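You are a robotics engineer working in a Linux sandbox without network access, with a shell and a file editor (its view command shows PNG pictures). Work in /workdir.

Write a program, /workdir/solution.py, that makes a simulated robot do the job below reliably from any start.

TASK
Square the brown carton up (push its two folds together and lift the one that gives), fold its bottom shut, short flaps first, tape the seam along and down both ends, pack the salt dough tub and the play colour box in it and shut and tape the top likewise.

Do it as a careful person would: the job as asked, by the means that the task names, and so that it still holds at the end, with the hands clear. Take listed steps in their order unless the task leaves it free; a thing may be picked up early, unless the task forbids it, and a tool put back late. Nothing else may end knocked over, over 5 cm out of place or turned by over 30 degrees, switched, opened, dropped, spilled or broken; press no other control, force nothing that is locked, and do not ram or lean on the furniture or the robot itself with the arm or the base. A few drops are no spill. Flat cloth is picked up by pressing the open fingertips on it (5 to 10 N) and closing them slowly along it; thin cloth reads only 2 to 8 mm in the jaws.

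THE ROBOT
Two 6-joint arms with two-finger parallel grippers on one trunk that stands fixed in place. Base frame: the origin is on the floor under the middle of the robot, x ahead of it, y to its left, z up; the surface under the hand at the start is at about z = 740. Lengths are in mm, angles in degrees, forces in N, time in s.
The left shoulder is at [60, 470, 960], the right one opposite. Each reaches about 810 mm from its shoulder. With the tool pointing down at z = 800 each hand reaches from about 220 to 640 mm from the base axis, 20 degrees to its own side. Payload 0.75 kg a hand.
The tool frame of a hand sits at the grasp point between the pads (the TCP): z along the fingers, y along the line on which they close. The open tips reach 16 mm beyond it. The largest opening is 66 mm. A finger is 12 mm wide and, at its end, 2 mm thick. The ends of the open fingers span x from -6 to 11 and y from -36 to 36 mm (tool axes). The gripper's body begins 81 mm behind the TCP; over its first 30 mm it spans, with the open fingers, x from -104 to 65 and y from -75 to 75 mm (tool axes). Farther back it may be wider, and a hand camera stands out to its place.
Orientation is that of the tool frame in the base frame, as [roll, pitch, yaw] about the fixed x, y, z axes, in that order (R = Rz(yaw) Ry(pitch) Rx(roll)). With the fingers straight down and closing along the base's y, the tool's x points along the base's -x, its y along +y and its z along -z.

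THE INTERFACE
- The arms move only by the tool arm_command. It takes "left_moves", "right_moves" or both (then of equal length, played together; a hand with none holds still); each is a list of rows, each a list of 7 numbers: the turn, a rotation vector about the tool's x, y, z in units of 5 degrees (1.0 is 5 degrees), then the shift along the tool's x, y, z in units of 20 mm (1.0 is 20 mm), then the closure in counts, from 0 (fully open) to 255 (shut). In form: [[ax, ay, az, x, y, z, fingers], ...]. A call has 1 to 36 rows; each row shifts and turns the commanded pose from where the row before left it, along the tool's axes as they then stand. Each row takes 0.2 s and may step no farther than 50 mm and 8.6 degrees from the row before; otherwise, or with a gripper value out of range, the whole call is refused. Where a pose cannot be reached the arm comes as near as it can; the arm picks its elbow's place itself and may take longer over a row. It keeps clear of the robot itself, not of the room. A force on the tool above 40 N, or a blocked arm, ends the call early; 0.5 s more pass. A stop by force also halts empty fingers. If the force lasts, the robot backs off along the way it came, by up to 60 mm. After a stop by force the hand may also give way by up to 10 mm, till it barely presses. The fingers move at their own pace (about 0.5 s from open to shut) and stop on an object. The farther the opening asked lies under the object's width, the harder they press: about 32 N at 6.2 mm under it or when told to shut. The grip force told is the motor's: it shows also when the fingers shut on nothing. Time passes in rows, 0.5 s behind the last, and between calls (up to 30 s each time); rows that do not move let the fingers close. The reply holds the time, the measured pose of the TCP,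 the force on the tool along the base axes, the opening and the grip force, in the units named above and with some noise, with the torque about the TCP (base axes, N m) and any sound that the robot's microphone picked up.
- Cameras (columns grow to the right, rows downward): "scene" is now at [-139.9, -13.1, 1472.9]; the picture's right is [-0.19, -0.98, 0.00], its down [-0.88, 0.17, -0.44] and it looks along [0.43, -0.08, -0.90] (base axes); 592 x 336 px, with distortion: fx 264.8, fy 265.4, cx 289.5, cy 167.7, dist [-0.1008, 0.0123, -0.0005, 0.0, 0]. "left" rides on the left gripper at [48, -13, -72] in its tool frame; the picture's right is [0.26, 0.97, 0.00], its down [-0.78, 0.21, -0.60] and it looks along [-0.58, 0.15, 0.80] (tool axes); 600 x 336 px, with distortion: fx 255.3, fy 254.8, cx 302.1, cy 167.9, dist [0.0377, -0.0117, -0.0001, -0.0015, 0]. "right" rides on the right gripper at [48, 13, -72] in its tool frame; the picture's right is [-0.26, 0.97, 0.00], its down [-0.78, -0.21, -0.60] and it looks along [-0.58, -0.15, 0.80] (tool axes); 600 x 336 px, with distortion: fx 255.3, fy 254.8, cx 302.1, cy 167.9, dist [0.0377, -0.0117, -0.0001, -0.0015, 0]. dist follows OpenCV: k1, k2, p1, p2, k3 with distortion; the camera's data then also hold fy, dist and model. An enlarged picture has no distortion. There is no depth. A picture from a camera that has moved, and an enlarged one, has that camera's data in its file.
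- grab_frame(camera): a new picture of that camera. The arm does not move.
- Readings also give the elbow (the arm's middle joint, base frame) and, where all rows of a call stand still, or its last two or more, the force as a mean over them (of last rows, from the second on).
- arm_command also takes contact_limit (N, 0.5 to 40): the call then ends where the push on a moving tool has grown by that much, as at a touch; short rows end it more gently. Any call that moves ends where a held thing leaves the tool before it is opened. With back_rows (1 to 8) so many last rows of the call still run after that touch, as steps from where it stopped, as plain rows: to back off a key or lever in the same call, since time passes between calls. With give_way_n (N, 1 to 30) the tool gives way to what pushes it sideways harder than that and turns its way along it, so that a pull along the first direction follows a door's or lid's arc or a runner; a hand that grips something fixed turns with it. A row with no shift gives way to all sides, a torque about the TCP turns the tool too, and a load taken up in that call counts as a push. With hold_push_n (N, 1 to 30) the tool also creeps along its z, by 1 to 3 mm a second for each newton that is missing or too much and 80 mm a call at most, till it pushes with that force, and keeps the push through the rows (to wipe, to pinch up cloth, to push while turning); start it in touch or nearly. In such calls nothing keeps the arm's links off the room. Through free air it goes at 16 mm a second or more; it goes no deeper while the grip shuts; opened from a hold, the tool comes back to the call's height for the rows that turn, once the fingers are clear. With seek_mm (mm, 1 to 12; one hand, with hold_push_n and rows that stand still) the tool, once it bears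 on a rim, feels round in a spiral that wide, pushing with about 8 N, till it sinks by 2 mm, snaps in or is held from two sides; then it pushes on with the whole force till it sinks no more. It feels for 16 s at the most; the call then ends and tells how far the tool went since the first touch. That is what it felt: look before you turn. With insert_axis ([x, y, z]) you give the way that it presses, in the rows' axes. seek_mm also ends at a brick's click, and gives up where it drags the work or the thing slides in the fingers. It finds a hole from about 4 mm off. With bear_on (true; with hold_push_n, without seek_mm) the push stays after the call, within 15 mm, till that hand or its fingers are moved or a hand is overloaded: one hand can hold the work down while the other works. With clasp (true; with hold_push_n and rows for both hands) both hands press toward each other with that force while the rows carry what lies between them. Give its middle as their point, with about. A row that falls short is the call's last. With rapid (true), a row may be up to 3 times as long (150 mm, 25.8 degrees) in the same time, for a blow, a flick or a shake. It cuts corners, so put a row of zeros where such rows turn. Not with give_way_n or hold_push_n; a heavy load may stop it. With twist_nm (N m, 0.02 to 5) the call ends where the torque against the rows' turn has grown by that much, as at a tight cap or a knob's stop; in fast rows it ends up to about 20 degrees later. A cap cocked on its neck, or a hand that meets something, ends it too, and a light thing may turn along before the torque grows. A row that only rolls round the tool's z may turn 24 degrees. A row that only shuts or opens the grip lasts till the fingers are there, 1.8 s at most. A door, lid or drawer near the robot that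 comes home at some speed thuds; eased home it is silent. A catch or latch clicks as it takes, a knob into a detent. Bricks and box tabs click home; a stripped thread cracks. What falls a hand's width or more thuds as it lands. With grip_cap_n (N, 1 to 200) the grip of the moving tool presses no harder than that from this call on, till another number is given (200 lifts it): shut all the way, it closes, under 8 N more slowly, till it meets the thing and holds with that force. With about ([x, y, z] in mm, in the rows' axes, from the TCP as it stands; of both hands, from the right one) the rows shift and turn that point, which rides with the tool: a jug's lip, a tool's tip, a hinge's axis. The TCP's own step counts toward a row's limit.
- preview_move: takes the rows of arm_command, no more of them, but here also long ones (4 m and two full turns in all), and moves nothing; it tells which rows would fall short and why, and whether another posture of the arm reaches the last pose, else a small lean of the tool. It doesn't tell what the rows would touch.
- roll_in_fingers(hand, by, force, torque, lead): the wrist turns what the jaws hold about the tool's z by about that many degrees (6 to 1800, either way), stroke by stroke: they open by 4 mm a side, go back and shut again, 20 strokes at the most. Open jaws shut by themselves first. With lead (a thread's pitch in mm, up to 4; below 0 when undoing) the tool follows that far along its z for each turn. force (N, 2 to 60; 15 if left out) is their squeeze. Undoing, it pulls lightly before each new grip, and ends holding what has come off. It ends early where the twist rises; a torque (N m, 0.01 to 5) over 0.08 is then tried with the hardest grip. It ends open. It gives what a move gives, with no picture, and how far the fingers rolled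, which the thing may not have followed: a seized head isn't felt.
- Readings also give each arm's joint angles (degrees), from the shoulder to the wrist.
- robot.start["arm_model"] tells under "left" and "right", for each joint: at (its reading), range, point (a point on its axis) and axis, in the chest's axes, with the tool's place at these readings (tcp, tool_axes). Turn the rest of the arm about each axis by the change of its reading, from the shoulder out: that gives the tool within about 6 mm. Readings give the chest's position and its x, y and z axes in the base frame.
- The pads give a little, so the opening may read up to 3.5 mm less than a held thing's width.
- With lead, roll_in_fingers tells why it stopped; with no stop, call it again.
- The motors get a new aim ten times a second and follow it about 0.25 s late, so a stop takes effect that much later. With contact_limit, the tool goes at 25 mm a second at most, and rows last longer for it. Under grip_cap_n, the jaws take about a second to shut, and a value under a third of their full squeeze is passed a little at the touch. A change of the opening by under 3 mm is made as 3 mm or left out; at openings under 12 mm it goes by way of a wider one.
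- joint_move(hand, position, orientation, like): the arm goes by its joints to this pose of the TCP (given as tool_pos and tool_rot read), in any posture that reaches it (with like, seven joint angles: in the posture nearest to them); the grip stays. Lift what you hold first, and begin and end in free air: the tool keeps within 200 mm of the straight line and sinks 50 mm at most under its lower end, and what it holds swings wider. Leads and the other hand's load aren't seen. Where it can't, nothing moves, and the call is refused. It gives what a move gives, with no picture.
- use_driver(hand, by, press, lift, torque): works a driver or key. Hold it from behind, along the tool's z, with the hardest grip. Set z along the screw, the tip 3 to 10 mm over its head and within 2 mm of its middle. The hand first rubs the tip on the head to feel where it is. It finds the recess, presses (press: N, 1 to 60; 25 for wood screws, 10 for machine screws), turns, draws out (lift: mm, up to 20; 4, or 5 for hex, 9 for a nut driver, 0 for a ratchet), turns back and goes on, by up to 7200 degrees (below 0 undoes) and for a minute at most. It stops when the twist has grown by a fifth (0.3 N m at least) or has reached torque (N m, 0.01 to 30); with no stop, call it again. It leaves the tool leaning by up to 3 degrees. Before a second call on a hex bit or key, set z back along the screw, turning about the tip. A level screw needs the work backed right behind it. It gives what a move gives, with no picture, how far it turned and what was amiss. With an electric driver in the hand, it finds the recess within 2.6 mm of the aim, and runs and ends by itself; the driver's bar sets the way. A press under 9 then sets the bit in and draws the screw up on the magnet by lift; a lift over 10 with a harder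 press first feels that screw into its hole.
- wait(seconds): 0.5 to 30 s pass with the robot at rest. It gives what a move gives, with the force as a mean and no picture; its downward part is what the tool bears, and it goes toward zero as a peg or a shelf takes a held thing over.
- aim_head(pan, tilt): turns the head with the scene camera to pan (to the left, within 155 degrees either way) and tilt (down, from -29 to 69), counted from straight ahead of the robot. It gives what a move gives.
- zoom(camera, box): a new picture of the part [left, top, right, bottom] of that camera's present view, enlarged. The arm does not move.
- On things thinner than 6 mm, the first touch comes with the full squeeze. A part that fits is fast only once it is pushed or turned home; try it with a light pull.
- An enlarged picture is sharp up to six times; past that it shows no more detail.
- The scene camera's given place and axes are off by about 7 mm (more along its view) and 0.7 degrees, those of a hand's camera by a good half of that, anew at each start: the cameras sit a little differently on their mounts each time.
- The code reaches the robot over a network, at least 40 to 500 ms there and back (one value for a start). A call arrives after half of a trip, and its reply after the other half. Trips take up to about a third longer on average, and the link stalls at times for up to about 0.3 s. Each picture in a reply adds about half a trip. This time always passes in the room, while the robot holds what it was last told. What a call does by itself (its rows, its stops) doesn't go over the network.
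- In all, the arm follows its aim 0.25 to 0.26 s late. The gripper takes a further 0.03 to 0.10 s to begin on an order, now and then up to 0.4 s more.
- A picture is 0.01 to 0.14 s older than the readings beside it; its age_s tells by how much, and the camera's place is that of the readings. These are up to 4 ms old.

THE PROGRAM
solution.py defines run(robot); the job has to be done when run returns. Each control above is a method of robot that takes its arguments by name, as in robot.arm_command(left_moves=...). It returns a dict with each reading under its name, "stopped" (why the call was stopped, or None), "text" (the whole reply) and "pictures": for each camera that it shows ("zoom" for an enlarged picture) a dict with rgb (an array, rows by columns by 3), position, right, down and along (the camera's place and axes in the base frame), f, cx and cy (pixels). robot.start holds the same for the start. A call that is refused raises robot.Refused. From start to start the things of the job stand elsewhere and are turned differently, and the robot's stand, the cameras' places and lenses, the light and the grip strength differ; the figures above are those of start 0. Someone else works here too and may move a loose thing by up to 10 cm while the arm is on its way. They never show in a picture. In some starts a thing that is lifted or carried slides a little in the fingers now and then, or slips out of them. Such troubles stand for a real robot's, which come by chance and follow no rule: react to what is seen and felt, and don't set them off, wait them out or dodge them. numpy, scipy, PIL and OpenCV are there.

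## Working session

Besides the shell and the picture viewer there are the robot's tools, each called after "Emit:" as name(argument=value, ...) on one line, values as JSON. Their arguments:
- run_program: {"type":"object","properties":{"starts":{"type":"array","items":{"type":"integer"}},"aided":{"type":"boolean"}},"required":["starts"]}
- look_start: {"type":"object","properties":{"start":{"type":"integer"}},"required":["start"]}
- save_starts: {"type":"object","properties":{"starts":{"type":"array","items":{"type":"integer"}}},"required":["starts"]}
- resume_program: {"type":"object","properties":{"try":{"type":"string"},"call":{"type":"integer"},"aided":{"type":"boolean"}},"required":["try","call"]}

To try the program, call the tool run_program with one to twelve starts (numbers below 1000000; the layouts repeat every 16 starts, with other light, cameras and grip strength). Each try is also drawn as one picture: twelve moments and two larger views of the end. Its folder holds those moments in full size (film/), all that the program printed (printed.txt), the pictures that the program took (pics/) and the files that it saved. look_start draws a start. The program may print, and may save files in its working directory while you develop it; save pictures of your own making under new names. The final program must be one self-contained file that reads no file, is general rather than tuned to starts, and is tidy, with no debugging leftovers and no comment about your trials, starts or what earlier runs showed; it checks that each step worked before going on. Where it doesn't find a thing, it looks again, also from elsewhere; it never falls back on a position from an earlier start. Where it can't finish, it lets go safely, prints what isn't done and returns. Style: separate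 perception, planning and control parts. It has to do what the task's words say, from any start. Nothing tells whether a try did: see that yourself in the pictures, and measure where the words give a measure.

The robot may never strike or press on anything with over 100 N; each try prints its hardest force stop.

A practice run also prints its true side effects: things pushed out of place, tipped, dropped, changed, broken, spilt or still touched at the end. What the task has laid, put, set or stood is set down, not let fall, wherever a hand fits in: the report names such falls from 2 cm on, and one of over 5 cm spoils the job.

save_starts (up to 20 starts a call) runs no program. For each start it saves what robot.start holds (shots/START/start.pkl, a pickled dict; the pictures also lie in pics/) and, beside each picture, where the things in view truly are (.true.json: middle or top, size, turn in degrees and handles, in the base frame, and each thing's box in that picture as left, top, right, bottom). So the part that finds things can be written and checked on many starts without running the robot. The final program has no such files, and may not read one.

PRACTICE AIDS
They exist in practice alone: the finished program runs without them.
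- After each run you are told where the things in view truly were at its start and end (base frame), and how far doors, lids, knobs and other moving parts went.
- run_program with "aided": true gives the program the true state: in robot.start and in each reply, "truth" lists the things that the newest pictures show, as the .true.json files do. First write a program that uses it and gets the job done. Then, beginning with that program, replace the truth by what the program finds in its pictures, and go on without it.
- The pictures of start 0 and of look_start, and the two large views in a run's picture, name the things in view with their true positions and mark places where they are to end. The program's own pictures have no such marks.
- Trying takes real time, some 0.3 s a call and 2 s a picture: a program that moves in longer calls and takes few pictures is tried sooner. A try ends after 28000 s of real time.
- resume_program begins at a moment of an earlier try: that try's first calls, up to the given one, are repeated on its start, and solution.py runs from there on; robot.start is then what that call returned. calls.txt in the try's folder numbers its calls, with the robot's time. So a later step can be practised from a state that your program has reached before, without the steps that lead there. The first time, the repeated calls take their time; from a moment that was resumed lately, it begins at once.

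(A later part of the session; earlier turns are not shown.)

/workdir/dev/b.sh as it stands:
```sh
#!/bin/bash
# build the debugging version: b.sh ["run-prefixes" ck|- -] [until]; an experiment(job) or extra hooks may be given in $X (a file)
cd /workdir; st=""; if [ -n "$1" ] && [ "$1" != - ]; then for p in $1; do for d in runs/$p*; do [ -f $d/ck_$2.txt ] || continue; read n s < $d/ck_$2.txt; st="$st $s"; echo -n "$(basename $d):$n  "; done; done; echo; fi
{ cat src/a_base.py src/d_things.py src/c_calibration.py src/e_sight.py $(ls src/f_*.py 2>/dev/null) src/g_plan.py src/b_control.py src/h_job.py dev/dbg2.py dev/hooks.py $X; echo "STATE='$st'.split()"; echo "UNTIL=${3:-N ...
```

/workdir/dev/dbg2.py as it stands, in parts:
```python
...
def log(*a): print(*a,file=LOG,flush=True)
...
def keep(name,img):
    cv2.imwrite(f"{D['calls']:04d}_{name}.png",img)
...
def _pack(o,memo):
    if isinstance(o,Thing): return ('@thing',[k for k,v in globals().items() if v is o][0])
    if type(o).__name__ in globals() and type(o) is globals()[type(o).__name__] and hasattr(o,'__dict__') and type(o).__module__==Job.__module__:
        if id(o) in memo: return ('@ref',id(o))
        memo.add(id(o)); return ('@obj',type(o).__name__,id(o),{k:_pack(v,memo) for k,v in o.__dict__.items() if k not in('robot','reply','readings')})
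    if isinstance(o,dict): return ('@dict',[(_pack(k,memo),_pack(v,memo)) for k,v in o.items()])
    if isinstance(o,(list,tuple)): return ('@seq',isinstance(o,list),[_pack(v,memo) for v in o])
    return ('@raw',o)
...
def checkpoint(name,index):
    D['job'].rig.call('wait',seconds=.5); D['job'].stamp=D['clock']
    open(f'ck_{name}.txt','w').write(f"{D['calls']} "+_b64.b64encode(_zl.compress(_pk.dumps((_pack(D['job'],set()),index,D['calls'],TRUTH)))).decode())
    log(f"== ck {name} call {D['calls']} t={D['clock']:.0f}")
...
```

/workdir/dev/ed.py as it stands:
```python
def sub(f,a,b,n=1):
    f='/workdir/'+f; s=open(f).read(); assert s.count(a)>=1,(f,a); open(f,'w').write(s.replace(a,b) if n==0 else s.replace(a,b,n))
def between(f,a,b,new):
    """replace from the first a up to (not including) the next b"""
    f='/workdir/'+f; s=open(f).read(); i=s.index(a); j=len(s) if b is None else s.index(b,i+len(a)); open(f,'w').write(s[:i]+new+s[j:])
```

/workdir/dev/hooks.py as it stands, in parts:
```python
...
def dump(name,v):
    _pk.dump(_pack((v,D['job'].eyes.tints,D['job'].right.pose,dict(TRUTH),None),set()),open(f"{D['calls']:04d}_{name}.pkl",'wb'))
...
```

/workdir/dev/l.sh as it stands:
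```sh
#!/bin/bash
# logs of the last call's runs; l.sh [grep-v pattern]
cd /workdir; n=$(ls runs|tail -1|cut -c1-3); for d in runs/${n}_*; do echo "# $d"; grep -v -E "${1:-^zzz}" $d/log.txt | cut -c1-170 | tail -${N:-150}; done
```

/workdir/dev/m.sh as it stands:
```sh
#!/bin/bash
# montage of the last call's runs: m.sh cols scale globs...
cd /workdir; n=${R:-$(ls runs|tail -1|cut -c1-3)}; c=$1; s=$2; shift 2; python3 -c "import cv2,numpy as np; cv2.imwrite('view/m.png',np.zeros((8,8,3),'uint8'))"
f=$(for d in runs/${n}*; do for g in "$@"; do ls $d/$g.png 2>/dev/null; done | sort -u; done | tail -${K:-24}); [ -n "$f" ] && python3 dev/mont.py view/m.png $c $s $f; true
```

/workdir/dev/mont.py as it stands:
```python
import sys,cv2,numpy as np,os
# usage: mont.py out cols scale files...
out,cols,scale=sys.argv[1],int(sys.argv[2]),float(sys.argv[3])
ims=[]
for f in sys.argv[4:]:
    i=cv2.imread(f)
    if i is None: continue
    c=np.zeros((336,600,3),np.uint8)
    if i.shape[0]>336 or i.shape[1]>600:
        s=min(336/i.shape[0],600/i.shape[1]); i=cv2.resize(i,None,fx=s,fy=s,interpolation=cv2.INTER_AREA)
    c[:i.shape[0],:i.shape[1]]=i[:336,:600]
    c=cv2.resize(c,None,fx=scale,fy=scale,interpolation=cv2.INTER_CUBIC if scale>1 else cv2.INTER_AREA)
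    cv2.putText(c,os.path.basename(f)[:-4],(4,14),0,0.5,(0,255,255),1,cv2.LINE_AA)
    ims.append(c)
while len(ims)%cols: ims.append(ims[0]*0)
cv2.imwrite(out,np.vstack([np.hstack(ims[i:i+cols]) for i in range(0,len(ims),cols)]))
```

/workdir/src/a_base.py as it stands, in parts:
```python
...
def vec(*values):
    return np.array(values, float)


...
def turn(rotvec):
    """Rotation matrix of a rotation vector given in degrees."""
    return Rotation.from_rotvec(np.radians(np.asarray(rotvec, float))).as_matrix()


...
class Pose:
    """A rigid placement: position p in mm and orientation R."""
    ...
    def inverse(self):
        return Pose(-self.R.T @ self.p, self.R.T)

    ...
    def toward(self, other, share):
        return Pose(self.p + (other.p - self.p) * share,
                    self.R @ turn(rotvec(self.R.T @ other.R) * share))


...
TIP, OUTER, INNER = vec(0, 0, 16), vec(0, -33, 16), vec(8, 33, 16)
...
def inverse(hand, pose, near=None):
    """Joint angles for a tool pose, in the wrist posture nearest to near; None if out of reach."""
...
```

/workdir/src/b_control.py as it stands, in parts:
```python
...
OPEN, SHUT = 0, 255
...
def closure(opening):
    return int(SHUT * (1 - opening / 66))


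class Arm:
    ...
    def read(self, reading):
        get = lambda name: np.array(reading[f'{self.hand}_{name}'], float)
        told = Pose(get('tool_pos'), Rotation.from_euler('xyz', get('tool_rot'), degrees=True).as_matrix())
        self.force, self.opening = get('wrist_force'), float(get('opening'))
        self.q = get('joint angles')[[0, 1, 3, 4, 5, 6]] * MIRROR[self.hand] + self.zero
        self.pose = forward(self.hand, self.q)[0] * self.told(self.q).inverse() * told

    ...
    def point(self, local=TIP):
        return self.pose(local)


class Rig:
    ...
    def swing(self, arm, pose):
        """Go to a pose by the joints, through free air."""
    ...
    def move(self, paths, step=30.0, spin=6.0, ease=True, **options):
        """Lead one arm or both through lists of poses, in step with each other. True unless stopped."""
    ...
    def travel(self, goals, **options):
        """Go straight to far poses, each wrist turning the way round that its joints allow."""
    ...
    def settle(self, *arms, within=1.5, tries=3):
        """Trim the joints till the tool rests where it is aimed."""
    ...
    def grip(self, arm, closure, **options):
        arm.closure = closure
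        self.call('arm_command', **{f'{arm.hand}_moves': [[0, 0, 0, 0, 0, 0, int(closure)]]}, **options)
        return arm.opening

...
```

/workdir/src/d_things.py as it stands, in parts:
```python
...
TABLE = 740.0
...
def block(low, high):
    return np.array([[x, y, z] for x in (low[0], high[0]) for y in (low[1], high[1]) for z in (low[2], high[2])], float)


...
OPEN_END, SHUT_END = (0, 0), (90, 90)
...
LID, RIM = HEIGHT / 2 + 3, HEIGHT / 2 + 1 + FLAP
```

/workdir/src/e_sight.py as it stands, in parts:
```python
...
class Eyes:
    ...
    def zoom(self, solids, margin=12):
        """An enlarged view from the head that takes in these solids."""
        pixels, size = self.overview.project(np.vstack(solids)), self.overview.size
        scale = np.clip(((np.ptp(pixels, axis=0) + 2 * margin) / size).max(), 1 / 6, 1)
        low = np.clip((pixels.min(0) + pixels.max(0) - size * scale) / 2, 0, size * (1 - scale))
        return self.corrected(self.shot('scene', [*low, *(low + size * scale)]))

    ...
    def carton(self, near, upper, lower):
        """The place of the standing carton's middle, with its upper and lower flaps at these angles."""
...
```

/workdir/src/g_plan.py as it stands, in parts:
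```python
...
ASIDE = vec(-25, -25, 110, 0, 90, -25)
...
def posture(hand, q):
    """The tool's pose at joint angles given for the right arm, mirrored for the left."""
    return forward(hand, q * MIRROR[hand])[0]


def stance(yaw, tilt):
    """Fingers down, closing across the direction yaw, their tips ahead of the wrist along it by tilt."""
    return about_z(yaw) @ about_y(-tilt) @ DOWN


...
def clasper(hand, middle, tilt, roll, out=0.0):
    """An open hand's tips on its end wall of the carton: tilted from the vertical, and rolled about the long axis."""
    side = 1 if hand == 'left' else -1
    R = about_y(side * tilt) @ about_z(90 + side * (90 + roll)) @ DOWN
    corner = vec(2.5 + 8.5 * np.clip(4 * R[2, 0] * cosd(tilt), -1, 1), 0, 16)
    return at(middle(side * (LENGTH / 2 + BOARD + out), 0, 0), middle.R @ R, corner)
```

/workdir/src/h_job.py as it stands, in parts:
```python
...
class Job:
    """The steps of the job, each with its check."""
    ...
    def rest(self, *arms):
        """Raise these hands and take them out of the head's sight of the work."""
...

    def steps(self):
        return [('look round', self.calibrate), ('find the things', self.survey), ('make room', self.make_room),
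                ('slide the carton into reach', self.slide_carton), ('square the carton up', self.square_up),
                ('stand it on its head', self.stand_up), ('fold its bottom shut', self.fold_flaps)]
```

```bash
cd /workdir; cat > /tmp/e.py <<'E'
exec(open('/workdir/dev/ed.py').read())
open('/workdir/src/g_plan.py','a').write('''

CLASP_HEIGHT, CLASP_FORCE = 28.0, 9.0


def shifting_route(start, goal, tilt):
    """Clasped poses and tilts from one station to the other; the carton turns only at the taping station."""
    to_packing = goal.p[1] > start.p[1]
    corner = Pose(start.p, goal.R) if to_packing else Pose(goal.p, start.R)
    return [(one.toward(other, share), tilt, 0) for one, other in ((start, corner), (corner, goal))
            for share in (0.25, 0.5, 0.75, 1)]


def flipping_route(start, goal):
    """Clasped poses, tilts and rolls that lift the carton, turn it over about its long axis and bring it to a goal."""
    lifted, high = start + 20 * Z, Pose(((start.p[0] + goal.p[0]) / 2, -20, TABLE + 155), goal.R)
    turned = Pose(lifted.p + 15 * Y, goal.R)
    route = [(lifted.toward(turned, share), 32, 0) for share in (0, 0.25, 0.5, 0.75, 1)]
    route += [(turned.toward(high, share), 32 + 58 * share, 0) for share in (0.25, 0.5, 0.75, 1)]
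    route += [(high, 90, roll) for roll in range(20, 181, 20)]
    return route + [(high.toward(goal + 15 * Z, share), 90 - 50 * share, 180) for share in (0.25, 0.5, 0.75, 1)]
''')
sub('src/h_job.py',"    def steps(self):",'''    # ---- moving the carton between both hands

    def clasp_at(self, middle, tilt, roll=0, force=0.0, out=0.0, **options):
        """Take both hands to their end walls of a carton whose clasped middle is there."""
        for arm, side in ((self.left, 1), (self.right, -1)):
            arm.push = -side * force * middle.R[:, 0]
        return self.rig.move({arm: clasper(arm.hand, middle + self.floor[arm] * Z, tilt, roll, out)
                              for arm in (self.left, self.right)}, **options)

    def clasped(self):
        """Whether the hands are as far apart as the carton is long."""
        span = lambda one, other: np.linalg.norm(one(TIP) - other(TIP))
        return abs(span(self.left.pose, self.right.pose) - span(self.left.aim, self.right.aim)) < 10

    def clasp(self, middle, tilt):
        self.left.closure = self.right.closure = OPEN
        self.rig.travel({arm: clasper(arm.hand, middle + 130 * Z, tilt, 0, 45) for arm in (self.left, self.right)})
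        self.clasp_at(middle + 20 * Z, tilt, out=22)
        self.clasp_at(middle, tilt, out=7)
        self.rig.settle(self.left, self.right)
        for share in (0.2, 0.6, 1):
            self.clasp_at(middle, tilt, force=share * CLASP_FORCE, step=3)
        return self.clasped()

    def unclasp(self, middle, tilt, roll):
        self.clasp_at(middle, tilt, roll, CLASP_FORCE / 3)
        self.clasp_at(middle + 3 * Z, tilt, roll, out=18, step=5)
        self.clasp_at(middle + 130 * Z, tilt, roll, out=45)
        self.rest(self.left, self.right)

    def flip(self):
        """Turn the carton over between both hands, and stand it at the packing station."""
        start, goal = self.carton - CLASP_HEIGHT * Z, self.stations.packing + (LID + CLASP_HEIGHT) * Z
        self.clasp(start, 32)
        for middle, tilt, roll in flipping_route(start, goal):
            self.clasp_at(middle, tilt, roll, CLASP_FORCE, step=10, spin=5, ease=False)
        self.clasp_at(goal - 2 * Z, 40, 180, CLASP_FORCE, step=3)
        self.unclasp(goal, 40, 180)
        self.carton = self.eyes.carton(goal - CLASP_HEIGHT * Z, OPEN_END, SHUT_END)

    def steps(self):''')
E
python3 /tmp/e.py
cat > /tmp/x.py <<'E'
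def experiment(job):
    rig,R,L=job.rig,job.right,job.left
    job.carton=job.eyes.carton(job.carton,SHUT_END,OPEN_END)
    ca=Job.clasp_at; n=[0]
    def ca2(self,middle,tilt,roll=0,force=0,out=0,**k):
        r=ca(self,middle,tilt,roll,force,out,**k); n[0]+=1
        s=f"{D['calls']} t{tilt:.0f} r{roll} f{force:.0f}"
        for a in (L,R): s+=f" e{(middle.R.T@(a.point()-a.aim(TIP))).round().astype(int)} F{(middle.R.T@a.force).round().astype(int)}"
        if force>8 and n[0]%3==2:
            v=self.eyes.zoom([block(middle.p-130,middle.p+130)],0); keep('f',v.rgb[:,:,::-1])
            w=[np.array(TRUTH['brown carton '+x+' wall']['centre']) for x in('left','right')]; s+=f" walls {middle.inverse()(w[0]).round()} {middle.inverse()(w[1]).round()}"
        log(' '.join(s.split()).replace('[ ','[')); return r
    Job.clasp_at=ca2
    job.flip()
    checkpoint('9',9)
    rig.swing(R,posture('right',ASIDE))
    out=[]; L.closure=closure(50); rig.grip(L,L.closure)
    for yaw,tilt,lean in [(y,0,0) for y in (-150,-120,-90,-60,-30,0,30,60)]+[(y,t,0) for y in (-120,-90,-45,0) for t in (45,80)]+[(0,-35,0),(-45,-35,0)]+[(y,0,l) for y in (0,-90) for l in (35,-35)]:
        Rr=stance(yaw,tilt)@turn((lean,0,0)); P=Pose(vec(330,200,1090)+Rr[:,2]*80,Rr)
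        try: rig.swing(L,P)
        except Exception as e: continue
        out.append((job.eyes.zoom([block(vec(330,200,1090)-85,vec(330,200,1090)+85)],0),L.pose))
    _pk.dump(_pack(out,set()),open('hand.pkl','wb')); log(len(out))
E
X=/tmp/x.py dev/b.sh 098 8
```

```text
098_start0:333  
```

Emit:
resume_program(try="098_start0", call=333, aided=true)

```text
start 0: the program ran to its end; ended at 711 s after 94 calls; force stops 0; side effects: none; picture: runs/099_start0/film.png
truly, at the start (base frame, mm): brown carton middle [472.0, -96.0, 742.0], turned -92.0 degrees; salt dough tub middle [300.0, 72.0, 771.0], turned 142.0 degrees; brown carton inside top [430.0, -95.0, 813.0], turned -92.0 degrees; play colour box middle [466.0, 128.0, 765.0], turned -179.0 degrees; brown carton back bottom flap middle [384.0, -233.0, 751.0], turned to 0.0 degrees (shut 90.0, open 0.0); brown carton front bottom flap middle [388.0, -93.0, 742.0], turned to 0.0 degrees (shut 90.0, open 0.0); brown carton left bottom flap middle [393.0, -63.0, 748.0], turned to 0.0 degrees (shut 90.0, open 0.0); brown carton back wall middle [468.0, -236.0, 751.0], turned to 178.0 degrees (shut 90.0, open 0.0); brown carton left wall middle [473.0, -66.0, 748.0], turned to 2.0 degrees (shut 90.0, open 0.0); noodle die middle [328.0, 350.0, 747.0], turned 90.0 degrees; pin cap middle [423.0, 350.0, 749.0], turned 90.0 degrees; brown carton back top flap middle [551.0, -238.0, 751.0], turned to 0.0 degrees (shut 90.0, open 0.0); brown carton left top flap middle [552.0, -68.0, 748.0], turned to 0.0 degrees (shut 90.0, open 0.0); brown carton front top flap middle [555.0, -98.0, 742.0], turned to 0.0 degrees (shut 90.0, open 0.0); press piston middle [528.0, 345.0, 777.0], turned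 90.0 degrees; red tape gun middle [436.0, -430.0, 769.0], turned 5.0 degrees
truly, at the end (base frame, mm): brown carton middle [407.0, 17.0, 833.0], turned -91.0 degrees; salt dough tub middle [351.0, 301.0, 771.0], turned 153.0 degrees; play colour box middle [467.0, 242.0, 765.0], turned 136.0 degrees; brown carton left top flap middle [336.0, 120.0, 913.0], turned to 0.0 degrees (shut 90.0, open 0.0); brown carton left wall middle [336.0, 120.0, 833.0], turned to 89.9 degrees (shut 90.0, open 0.0); brown carton front top flap middle [406.0, 17.0, 917.0], turned to 0.8 degrees (shut 90.0, open 0.0); brown carton back top flap middle [264.0, 18.0, 917.0], turned to 1.0 degrees (shut 90.0, open 0.0); brown carton left bottom flap middle [336.0, 84.0, 787.0], turned to 86.9 degrees (shut 90.0, open 0.0); brown carton back wall middle [263.0, 18.0, 833.0], turned to 90.1 degrees (shut 90.0, open 0.0); brown carton right top flap middle [334.0, -84.0, 913.0], turned to 0.8 degrees (shut 90.0, open 0.0); pin cap middle [423.0, 350.0, 749.0], turned 90.0 degrees; noodle die middle [328.0, 350.0, 747.0], turned 90.0 degrees; brown carton front bottom flap middle [379.0, 17.0, 763.0], turned to 51.8 degrees (shut 90.0, open 0.0); press piston middle [528.0, 345.0, 777.0], turned 90.0 degrees; brown carton back bottom flap middle [291.0, 18.0, 763.0], turned to 51.8 degrees (shut 90.0, open 0.0); brown carton right wall middle [334.0, -84.0, 833.0], turned to 89.9 degrees (shut 90.0, open 0.0)
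truly, parts that move: brown carton back bottom flap turns from 90 (shut) to 0 (open) degrees: 0 at the start, 0 to 90.3 on the way, 51.8 at the end; brown carton front bottom flap turns from 90 (shut) to 0 (open) degrees: 0 at the start, 0 to 90.3 on the way, 51.8 at the end; brown carton left bottom flap turns from 90 (shut) to 0 (open) degrees: 0 at the start, 0 to 90 on the way, 86.9 at the end; brown carton back wall turns from 90 (shut) to 0 (open) degrees: 178 at the start, 87.4 to 178 on the way, 90.1 at the end; brown carton left wall turns from 90 (shut) to 0 (open) degrees: 2 at the start, 2 to 92.6 on the way, 89.9 at the end; brown carton back top flap turns from 90 (shut) to 0 (open) degrees: 0 at the start, 0 to 1.1 on the way, 1 at the end; brown carton left top flap turns from 90 (shut) to 0 (open) degrees: 0 at the start, 0 to 0 on the way, 0 at the end; brown carton front top flap turns from 90 (shut) to 0 (open) degrees: 0 at the start, 0 to 1.3 on the way, 0.8 at the end
```

```bash
cd /workdir; dev/l.sh "   T |heard: rip|'name'"; dev/m.sh 4 0.6 "*_f" "*_carton"
```

```text
# runs/099_start0
   334 fit carton [ 352.  -113.8  138.7    2.8] ('true', array([ 355.8, -111.4,  859. ,  136. ]))
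336 t32 r0 f0 e[-13 9 35] F[4 -2 3] e[-19 -3 29] F[-2 -2 3]
337 t32 r0 f0 e[-16 11 44] F[8 -4 3] e[-21 -2 27] F[-2 -2 2]
341 t32 r0 f2 e[-1 1 -5] F[11 -5 2] e[3 -3 -1] F[-7 -12 -2]
342 t32 r0 f5 e[-1 0 -4] F[15 -5 2] e[2 -2 -2] F[-9 -9 -3]
343 t32 r0 f9 e[-2 -1 -4] F[15 -3 1] e[2 0 -3] F[-12 -8 -4] walls [96. 2. 28.] [-107. -6. 28.]
345 t32 r0 f9 e[-2 0 -3] F[9 1 -6] e[2 -2 -4] F[-8 2 -5]
346 t32 r0 f9 e[-1 0 -6] F[-4 4 -3] e[3 -1 -4] F[-9 -11 -2]
347 t32 r0 f9 e[-2 3 -3] F[-3 0 -3] e[2 1 -5] F[-6 -10 -3] walls [99. 12. 8.] [-105. 6. 8.]
349 t32 r0 f9 e[-6 7 -1] F[12 5 1] e[-1 0 -5] F[-4 -9 -3]
350 t32 r0 f9 e[-11 9 -2] F[11 7 2] e[-6 -2 -8] F[-1 -9 -2]
351 t46 r0 f9 e[-9 9 -3] F[-1 -8 -4] e[-6 -5 -7] F[-4 -1 4] walls [95. -10. -3.] [-109. -14. -3.]
353 t61 r0 f9 e[-10 9 -3] F[4 -1 4] e[-8 -11 -8] F[-6 -1 3]
354 t76 r0 f9 e[-8 7 -3] F[6 -1 3] e[-10 -17 -9] F[-11 5 4]
355 t90 r0 f9 e[-8 5 -4] F[6 -1 2] e[-12 -21 -13] F[-11 5 3] walls [94. -13. -13.] [-109. -20. -21.]
357 t90 r20 f9 e[-7 3 -4] F[12 7 3] e[-12 -21 -12] F[-10 5 3]
358 t90 r40 f9 e[-7 0 -2] F[10 2 2] e[-12 -21 -12] F[-12 5 5]
359 t90 r60 f9 e[-7 1 -2] F[10 5 2] e[-11 -20 -12] F[-9 6 4] walls [94. -2. -16.] [-109. -15. -9.]
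361 t90 r80 f9 e[-7 1 0] F[12 5 4] e[-11 -21 -12] F[-9 3 4]
362 t90 r100 f9 e[-8 1 0] F[10 5 5] e[-12 -21 -12] F[-8 4 3]
363 t90 r120 f9 e[-8 -1 2] F[7 0 1] e[-11 -21 -14] F[-7 1 -1] walls [91. 7. -3.] [-110. -25. -3.]
365 t90 r140 f9 e[-8 -3 3] F[6 -1 3] e[-11 -19 -16] F[-8 0 -2]
366 t90 r160 f9 e[-6 -5 1] F[7 -4 2] e[-12 -16 -17] F[-10 -1 0]
367 t90 r180 f9 e[-3 -5 -1] F[9 -2 1] e[-12 -14 -18] F[-10 -2 -3] walls [95. -1. 8.] [-106. -28. -10.]
369 t78 r180 f9 e[-5 -3 1] F[5 -7 -6] e[-11 -11 -18] F[-10 4 -8]
370 t65 r180 f9 e[-11 10 -2] F[3 -5 -7] e[-12 -13 -15] F[-7 1 -6]
371 t52 r180 f9 e[-12 10 -1] F[7 0 -7] e[-11 -7 -17] F[-7 0 -6] walls [92. 10. -15.] [-112. 12. -16.]
373 t40 r180 f9 e[-14 11 -3] F[5 0 -6] e[-13 -2 -19] F[-11 5 2]
374 t40 r180 f9 e[-15 13 -6] F[6 1 3] e[-13 -3 -20] F[-2 -3 4]
375 t40 r180 f3 e[-14 15 -6] F[-2 -4 -5] e[-13 -2 -20] F[5 -6 -4]
376 t40 r180 f0 e[-11 11 -6] F[-5 -6 -5] e[-18 -6 -18] F[6 -6 -5]
377 t40 r180 f0 e[-7 6 -7] F[-1 0 -4] e[3 2 -14] F[1 1 -6]
   380 fit carton [356.2  15.7  89.6   2.6] ('true', array([335.3,  18.3, 833. ,  89. ]))
== ck 9 call 381 t=649
22
DONE 709.9
```

View /workdir/view/m.png

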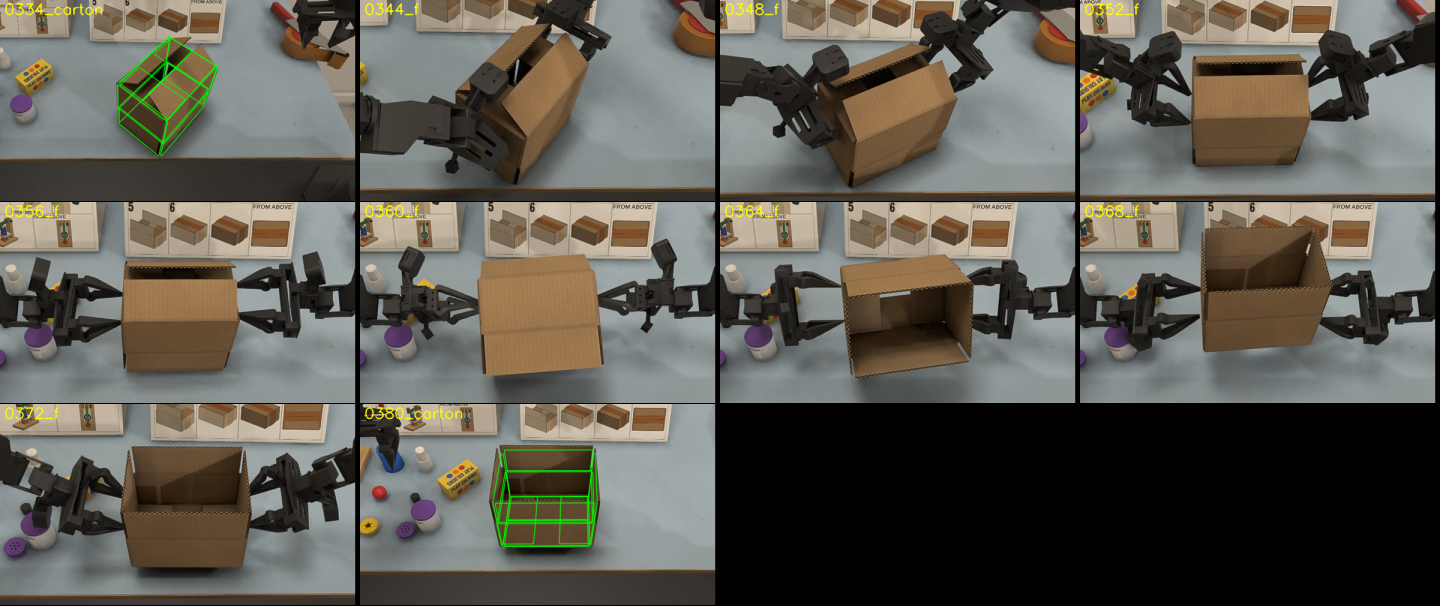

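```bash
cd /workdir; ls; wc -l src/*.py dev/*.py dev/*.sh; cat dev/b.sh; cat dev/l.sh; cat dev/m.sh
```

```text
__pycache__
dev
pics
runs
shots
solution.py
src
start0
view
   170 src/a_base.py
   188 src/b_control.py
   140 src/c_calibration.py
    81 src/d_things.py
   273 src/e_sight.py
   300 src/g_plan.py
   498 src/h_job.py
    12 src/z_run.py
    22 dev/base0.py
    41 dev/cal_eval.py
    18 dev/cal_eval2.py
    31 dev/calib_run.py
    68 dev/chk.py
     5 dev/clasp.py
    15 dev/col2.py
    25 dev/colours.py
   102 dev/ctl0.py
    23 dev/cur.py
    77 dev/dbg.py
    90 dev/dbg2.py
     5 dev/ed.py
    25 dev/fit2.py
    31 dev/fit3.py
    18 dev/fit_gun.py
    17 dev/fitcal.py
    15 dev/fitk.py
    22 dev/fric.py
    72 dev/hooks.py
    23 dev/kin.py
     9 dev/lay.py
    16 dev/mont.py
     8 dev/off2.py
    21 dev/offline.py
    37 dev/pick_views.py
    22 dev/plan1.py
    24 dev/plan2.py
    18 dev/rect.py
     8 dev/safe.py
    11 dev/tape2.py
    14 dev/tape_head.py
    17 dev/test_cal.py
    34 dev/test_cal2.py
    26 dev/test_cal3.py
    26 dev/test_find.py
    23 dev/views_run.py
     4 dev/b.sh
     3 dev/l.sh
     5 dev/last.sh
     4 dev/m.sh
     3 dev/x.sh
  2740 total
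#!/bin/bash
# build the debugging version: b.sh ["run-prefixes" ck|- -] [until]; an experiment(job) or extra hooks may be given in $X (a file)
cd /workdir; st=""; if [ -n "$1" ] && [ "$1" != - ]; then for p in $1; do for d in runs/$p*; do [ -f $d/ck_$2.txt ] || continue; read n s < $d/ck_$2.txt; st="$st $s"; echo -n "$(basename $d):$n  "; done; done; echo; fi
{ cat src/a_base.py src/d_things.py src/c_calibration.py src/e_sight.py $(ls src/f_*.py 2>/dev/null) src/g_plan.py src/b_control.py src/h_job.py dev/dbg2.py dev/hooks.py $X; echo "STATE='$st'.split()"; echo "UNTIL=${3:-None}"; } > solution.py; python3 -m pyflakes solution.py 2>/dev/null | grep -v "unable to detect\|redefinition\|imported but"; python3 -m py_compile solution.py
#!/bin/bash
# logs of the last call's runs; l.sh [grep-v pattern]
cd /workdir; n=$(ls runs|tail -1|cut -c1-3); for d in runs/${n}_*; do echo "# $d"; grep -v -E "${1:-^zzz}" $d/log.txt | cut -c1-170 | tail -${N:-150}; done
#!/bin/bash
# montage of the last call's runs: m.sh cols scale globs...
cd /workdir; n=${R:-$(ls runs|tail -1|cut -c1-3)}; c=$1; s=$2; shift 2; python3 -c "import cv2,numpy as np; cv2.imwrite('view/m.png',np.zeros((8,8,3),'uint8'))"
f=$(for d in runs/${n}*; do for g in "$@"; do ls $d/$g.png 2>/dev/null; done | sort -u; done | tail -${K:-24}); [ -n "$f" ] && python3 dev/mont.py view/m.png $c $s $f; true
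```

```bash
cd /workdir; cat src/a_base.py src/d_things.py
```

```text
"""Square up a flat carton, shut and tape its bottom, pack it, shut and tape its top."""
from copy import copy
from itertools import combinations, product

import cv2
import numpy as np
from scipy.optimize import least_squares, minimize
from scipy.sparse import coo_matrix
from scipy.sparse.csgraph import connected_components
from scipy.spatial.transform import Rotation

# ======================================================================== geometry

X, Y, Z = np.eye(3)
HANDS = ('left', 'right')


class Failed(Exception):
    """A step did not work and cannot be made good."""


def vec(*values):
    return np.array(values, float)


def unit(v):
    v = np.asarray(v, float)
    return v / np.linalg.norm(v)


def sind(a):
    return np.sin(np.radians(a))


def cosd(a):
    return np.cos(np.radians(a))


def wrap(angle, period=360.0):
    return (angle + period / 2) % period - period / 2


def turn(rotvec):
    """Rotation matrix of a rotation vector given in degrees."""
    return Rotation.from_rotvec(np.radians(np.asarray(rotvec, float))).as_matrix()


def rotvec(R):
    return np.degrees(Rotation.from_matrix(R).as_rotvec())


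def frame(z, y):
    """Orientation whose z axis is z and whose y axis is as near to y as can be."""
    z = unit(z)
    y = unit(np.asarray(y, float) - z * np.dot(y, z))
    return np.column_stack([np.cross(y, z), y, z])


class Pose:
    """A rigid placement: position p in mm and orientation R."""

    def __init__(self, p=(0, 0, 0), R=np.eye(3)):
        self.p, self.R = np.array(p, float), np.array(R, float)

    def __call__(self, *local):
        return self.p + self.R @ np.ravel(local)

    def __mul__(self, other):
        return Pose(self(other.p), self.R @ other.R)

    def __add__(self, shift):
        return Pose(self.p + np.asarray(shift, float), self.R)

    def __sub__(self, shift):
        return self + -np.asarray(shift, float)

    def inverse(self):
        return Pose(-self.R.T @ self.p, self.R.T)

    def turned(self, rotation, centre):
        R = turn(rotation)
        return Pose(centre + R @ (self.p - centre), R @ self.R)

    def toward(self, other, share):
        return Pose(self.p + (other.p - self.p) * share,
                    self.R @ turn(rotvec(self.R.T @ other.R) * share))


DOWN = frame(-Z, Y)
TIP, OUTER, INNER = vec(0, 0, 16), vec(0, -33, 16), vec(8, 33, 16)


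def at(point, R, local=TIP):
    """The tool pose that puts a point of the tool at a point of the room."""
    return Pose(np.asarray(point, float) - R @ np.asarray(local, float), R)


# ======================================================================== arm model

SHOULDER = {'left': vec(60, 470, 960), 'right': vec(60, -470, 960)}
UPPER_ARM, FOREARM, HAND, ELBOW_BEND = 305.9, 300.0, 199.7, 11.23
MIRROR = {'left': vec(-1, 1, 1, -1, 1, -1), 'right': np.ones(6)}
JOINT_LOW = vec(-175, -104, 2, -175, -105, -175)
JOINT_HIGH = vec(175, 70, 178, 175, 126, 175)
STIFFNESS = vec(85, 300, 250, 200, 200, 15) * np.pi / 180
PLAY_FIXED, PLAY_PER_LEVER = vec(0.32, 0.19, 0.55, 0.2, 0.15, 0.36), vec(0, 1.55, 0, 0, 0, 0)
SAG_PER_LEVER = vec(0, 3.05, 2.0, 4.8, 2.0, 0)
MASS_SHARES = np.array([[0, 0.35, 0, 0, 0, 0], [0, 0.25, 0.5, 0, 0, 0], [0, 0.4, 0.5, 1, 1, 0]])


def about_z(a):
    c, s = cosd(a), sind(a)
    return np.array([[c, -s, 0], [s, c, 0], [0, 0, 1]])


def about_y(a):
    c, s = cosd(a), sind(a)
    return np.array([[c, 0, s], [0, 1, 0], [-s, 0, c]])


def forward(hand, q):
    """Tool pose, joint axes and a point on each axis at the joint angles q."""
    waist = about_z(q[0])
    upper = waist @ about_y(q[1])
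    fore = upper @ about_y(q[2])
    rolled = fore @ about_z(q[3])
    pitched = rolled @ about_y(q[4])
    tool = pitched @ about_z(q[5])
    base = SHOULDER[hand]
    elbow = base + upper @ vec(sind(ELBOW_BEND), 0, cosd(ELBOW_BEND)) * UPPER_ARM
    wrist = elbow + fore[:, 2] * FOREARM
    axes = np.array([Z, waist[:, 1], waist[:, 1], fore[:, 2], rolled[:, 1], tool[:, 2]])
    return Pose(wrist + tool[:, 2] * HAND, tool), axes, np.array([base, base, elbow, wrist, wrist, wrist])


def inverse(hand, pose, near=None):
    """Joint angles for a tool pose, in the wrist posture nearest to near; None if out of reach."""
    w = pose.p - pose.R[:, 2] * HAND - SHOULDER[hand]
    cos_elbow = (w @ w - UPPER_ARM ** 2 - FOREARM ** 2) / (2 * UPPER_ARM * FOREARM)
    if abs(cos_elbow) > 1:
        return None
    elbow = np.degrees(np.arccos(cos_elbow))
    waist = np.degrees(np.arctan2(w[1], w[0]))
    shoulder = np.degrees(np.arctan2(np.hypot(w[0], w[1]), w[2])
                          - np.arctan2(FOREARM * sind(elbow), UPPER_ARM + FOREARM * cosd(elbow))) - ELBOW_BEND
    M = (about_z(waist) @ about_y(shoulder + elbow + ELBOW_BEND)).T @ pose.R
    roll, pitch, spin = np.degrees([np.arctan2(M[1, 2], M[0, 2]), np.arccos(np.clip(M[2, 2], -1, 1)),
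                                    np.arctan2(M[2, 1], -M[2, 0])])
    q = vec(waist, shoulder, elbow + ELBOW_BEND, roll, pitch, spin)
    if near is None:
        return q
    flipped = vec(*q[:3], wrap(roll + 180), -pitch, wrap(spin + 180))
    return min((q, flipped), key=lambda c: np.abs(wrap(c - near)).sum())


def joint_margin(hand, pose, near=None):
    """Degrees left to the nearest joint limit or to the stretched elbow; below zero if out of reach."""
    q = inverse(hand, pose, near)
    if q is None:
        return -99.0
    return min((q - JOINT_LOW).min(), (JOINT_HIGH - q).min(), q[2] - ELBOW_BEND - 8)


def yielding(hand, q, push):
    """How far each joint trails its command: by load when the tool exerts push, and by friction."""
    pose, axes, points = forward(hand, q)
    moment = lambda place, force: np.einsum('ij,ij->i', axes, np.cross((place - points) / 1000, force))
    masses = points[2], points[3], points[3] + pose.R[:, 2] * 100
    lever = sum(share * moment(place, -Z) for share, place in zip(MASS_SHARES, masses))
    return moment(pose.p, push) / STIFFNESS - SAG_PER_LEVER * lever, PLAY_FIXED + PLAY_PER_LEVER * np.abs(lever)


# ======================================================================== the things' shapes

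TABLE = 740.0
LENGTH, WIDTH, HEIGHT, FLAP, BOARD = 200.0, 140.0, 96.0, 70.0, 3.5
LONG_CREASE, SHORT_CREASE = 380.0, 260.0
TUB_RADIUS, TUB_HEIGHT, BOX_SIZE = 28.0, 63.0, vec(95, 45, 50)
ROLLER, ROLLER_RADIUS = vec(141.5, -50.5, 0), 12.0


def block(low, high):
    return np.array([[x, y, z] for x in (low[0], high[0]) for y in (low[1], high[1]) for z in (low[2], high[2])], float)


def cylinder(x, y, radius, low, high):
    return np.array([[x + radius * cosd(a), y + radius * sind(a), z] for a in range(0, 360, 15) for z in (low, high)])


def placed(pose, solids):
    return [solid @ pose.R.T + pose.p for solid in solids]


def upright(x, y, yaw=0.0, z=TABLE):
    return Pose((x, y, z), about_z(yaw))


def heading(pose):
    return np.degrees(np.arctan2(pose.R[1, 0], pose.R[0, 0]))


class Thing:
    """A thing that lies on the table: its body, and the coloured parts that it is known by."""

    def __init__(self, name, body, colours, marks, anchor, symmetry, zone, printed=False):
        self.name, self.body, self.colours, self.marks = name, body, colours, marks or body
        self.anchor, self.symmetry, self.zone, self.printed = vec(*anchor), symmetry, zone, printed


TUB = Thing('salt dough tub', [cylinder(0, 0, TUB_RADIUS, 0, TUB_HEIGHT)], ['purple'],
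            [cylinder(0, 0, TUB_RADIUS, TUB_HEIGHT - 9, TUB_HEIGHT)], (0, 0, 60), None, 'left')
BOX = Thing('play colour box', [block(BOX_SIZE * (-0.5, -0.5, 0), BOX_SIZE * (0.5, 0.5, 1))], ['yellow'],
            None, (0, 0, 28), 180, 'left', printed=True)
FLAT_CARTON = Thing('brown carton', [block((-118, -240, 3), (118, 100, 9))], ['card'], None, (0, -70, 6), 180, 'middle')
GUN_MIDDLE, GUN_WEIGHT = 29.0, 4.5
GUN_HANDLE, GUN_TOE = vec(-50, -18, 0), vec(150, -18, -29)
GUN_RED = [block((-154, -28, -16), (-31, -8, 16)), cylinder(35, 10, 35.5, 25, 28)]
GUN_ROLL = [cylinder(35, 10, 52, -24, 26)]
GUN_TAPE = [np.vstack([cylinder(*ROLLER[:2], ROLLER_RADIUS, -24, 24), [(80, 35, -24), (80, 35, 24)]])]
GUN_NOSE = [block((80, -63, -29), (154, -26, 25))]
GUN = Thing('tape gun', placed(Pose(GUN_MIDDLE * Z), GUN_RED + GUN_ROLL + GUN_NOSE), ['red'],
            placed(Pose(GUN_MIDDLE * Z), GUN_RED), (-93, -18, 33), 360, 'right')


def lying_tube(angle):
    """The carton on its front wall, its side walls raised by angle, in the flat carton's frame."""
    up, out = vec(0, -cosd(angle), sind(angle)), vec(0, sind(angle), cosd(angle)) * BOARD
    left, right = vec(0, LENGTH / 2, BOARD), vec(0, -LENGTH / 2, BOARD)
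    section = [left - BOARD * Z, left + out, right - BOARD * Z, right - out]
    section += [point + WIDTH * up for point in (left + BOARD * Z, left + out, right + BOARD * Z, right - out)]
    return [np.array([point + x * X for point in section for x in (-HEIGHT / 2 - FLAP, HEIGHT / 2 + FLAP)])]


OPEN_END, SHUT_END = (0, 0), (90, 90)


def carton_parts(upper, lower, skew=0.0):
    """The standing carton's walls and flaps about its middle; upper and lower are the short and the long flaps' angles."""
    parts = []
    for yaw in (0, 90, 180, 270):
        long = yaw % 180 > 0
        out, half, crease = (WIDTH / 2, LENGTH / 2, HEIGHT / 2 + 1) if long else (LENGTH / 2, WIDTH / 2, HEIGHT / 2 - 3)
        side = [block((out, -half - 1, -crease), (out + BOARD, half + 1, crease))]
        for end, angles in ((1, upper), (-1, lower)):
            flap = block((0, 3 - half, 0), (BOARD, half - 3, FLAP)) @ about_y(-angles[long]).T
            side.append((flap + (out, 0, crease)) * (1, 1, end))
        parts += [part @ about_z(yaw).T for part in side]
    return [part + np.outer(part[:, 1], X) * sind(skew) for part in parts]


LID, RIM = HEIGHT / 2 + 3, HEIGHT / 2 + 1 + FLAP
```

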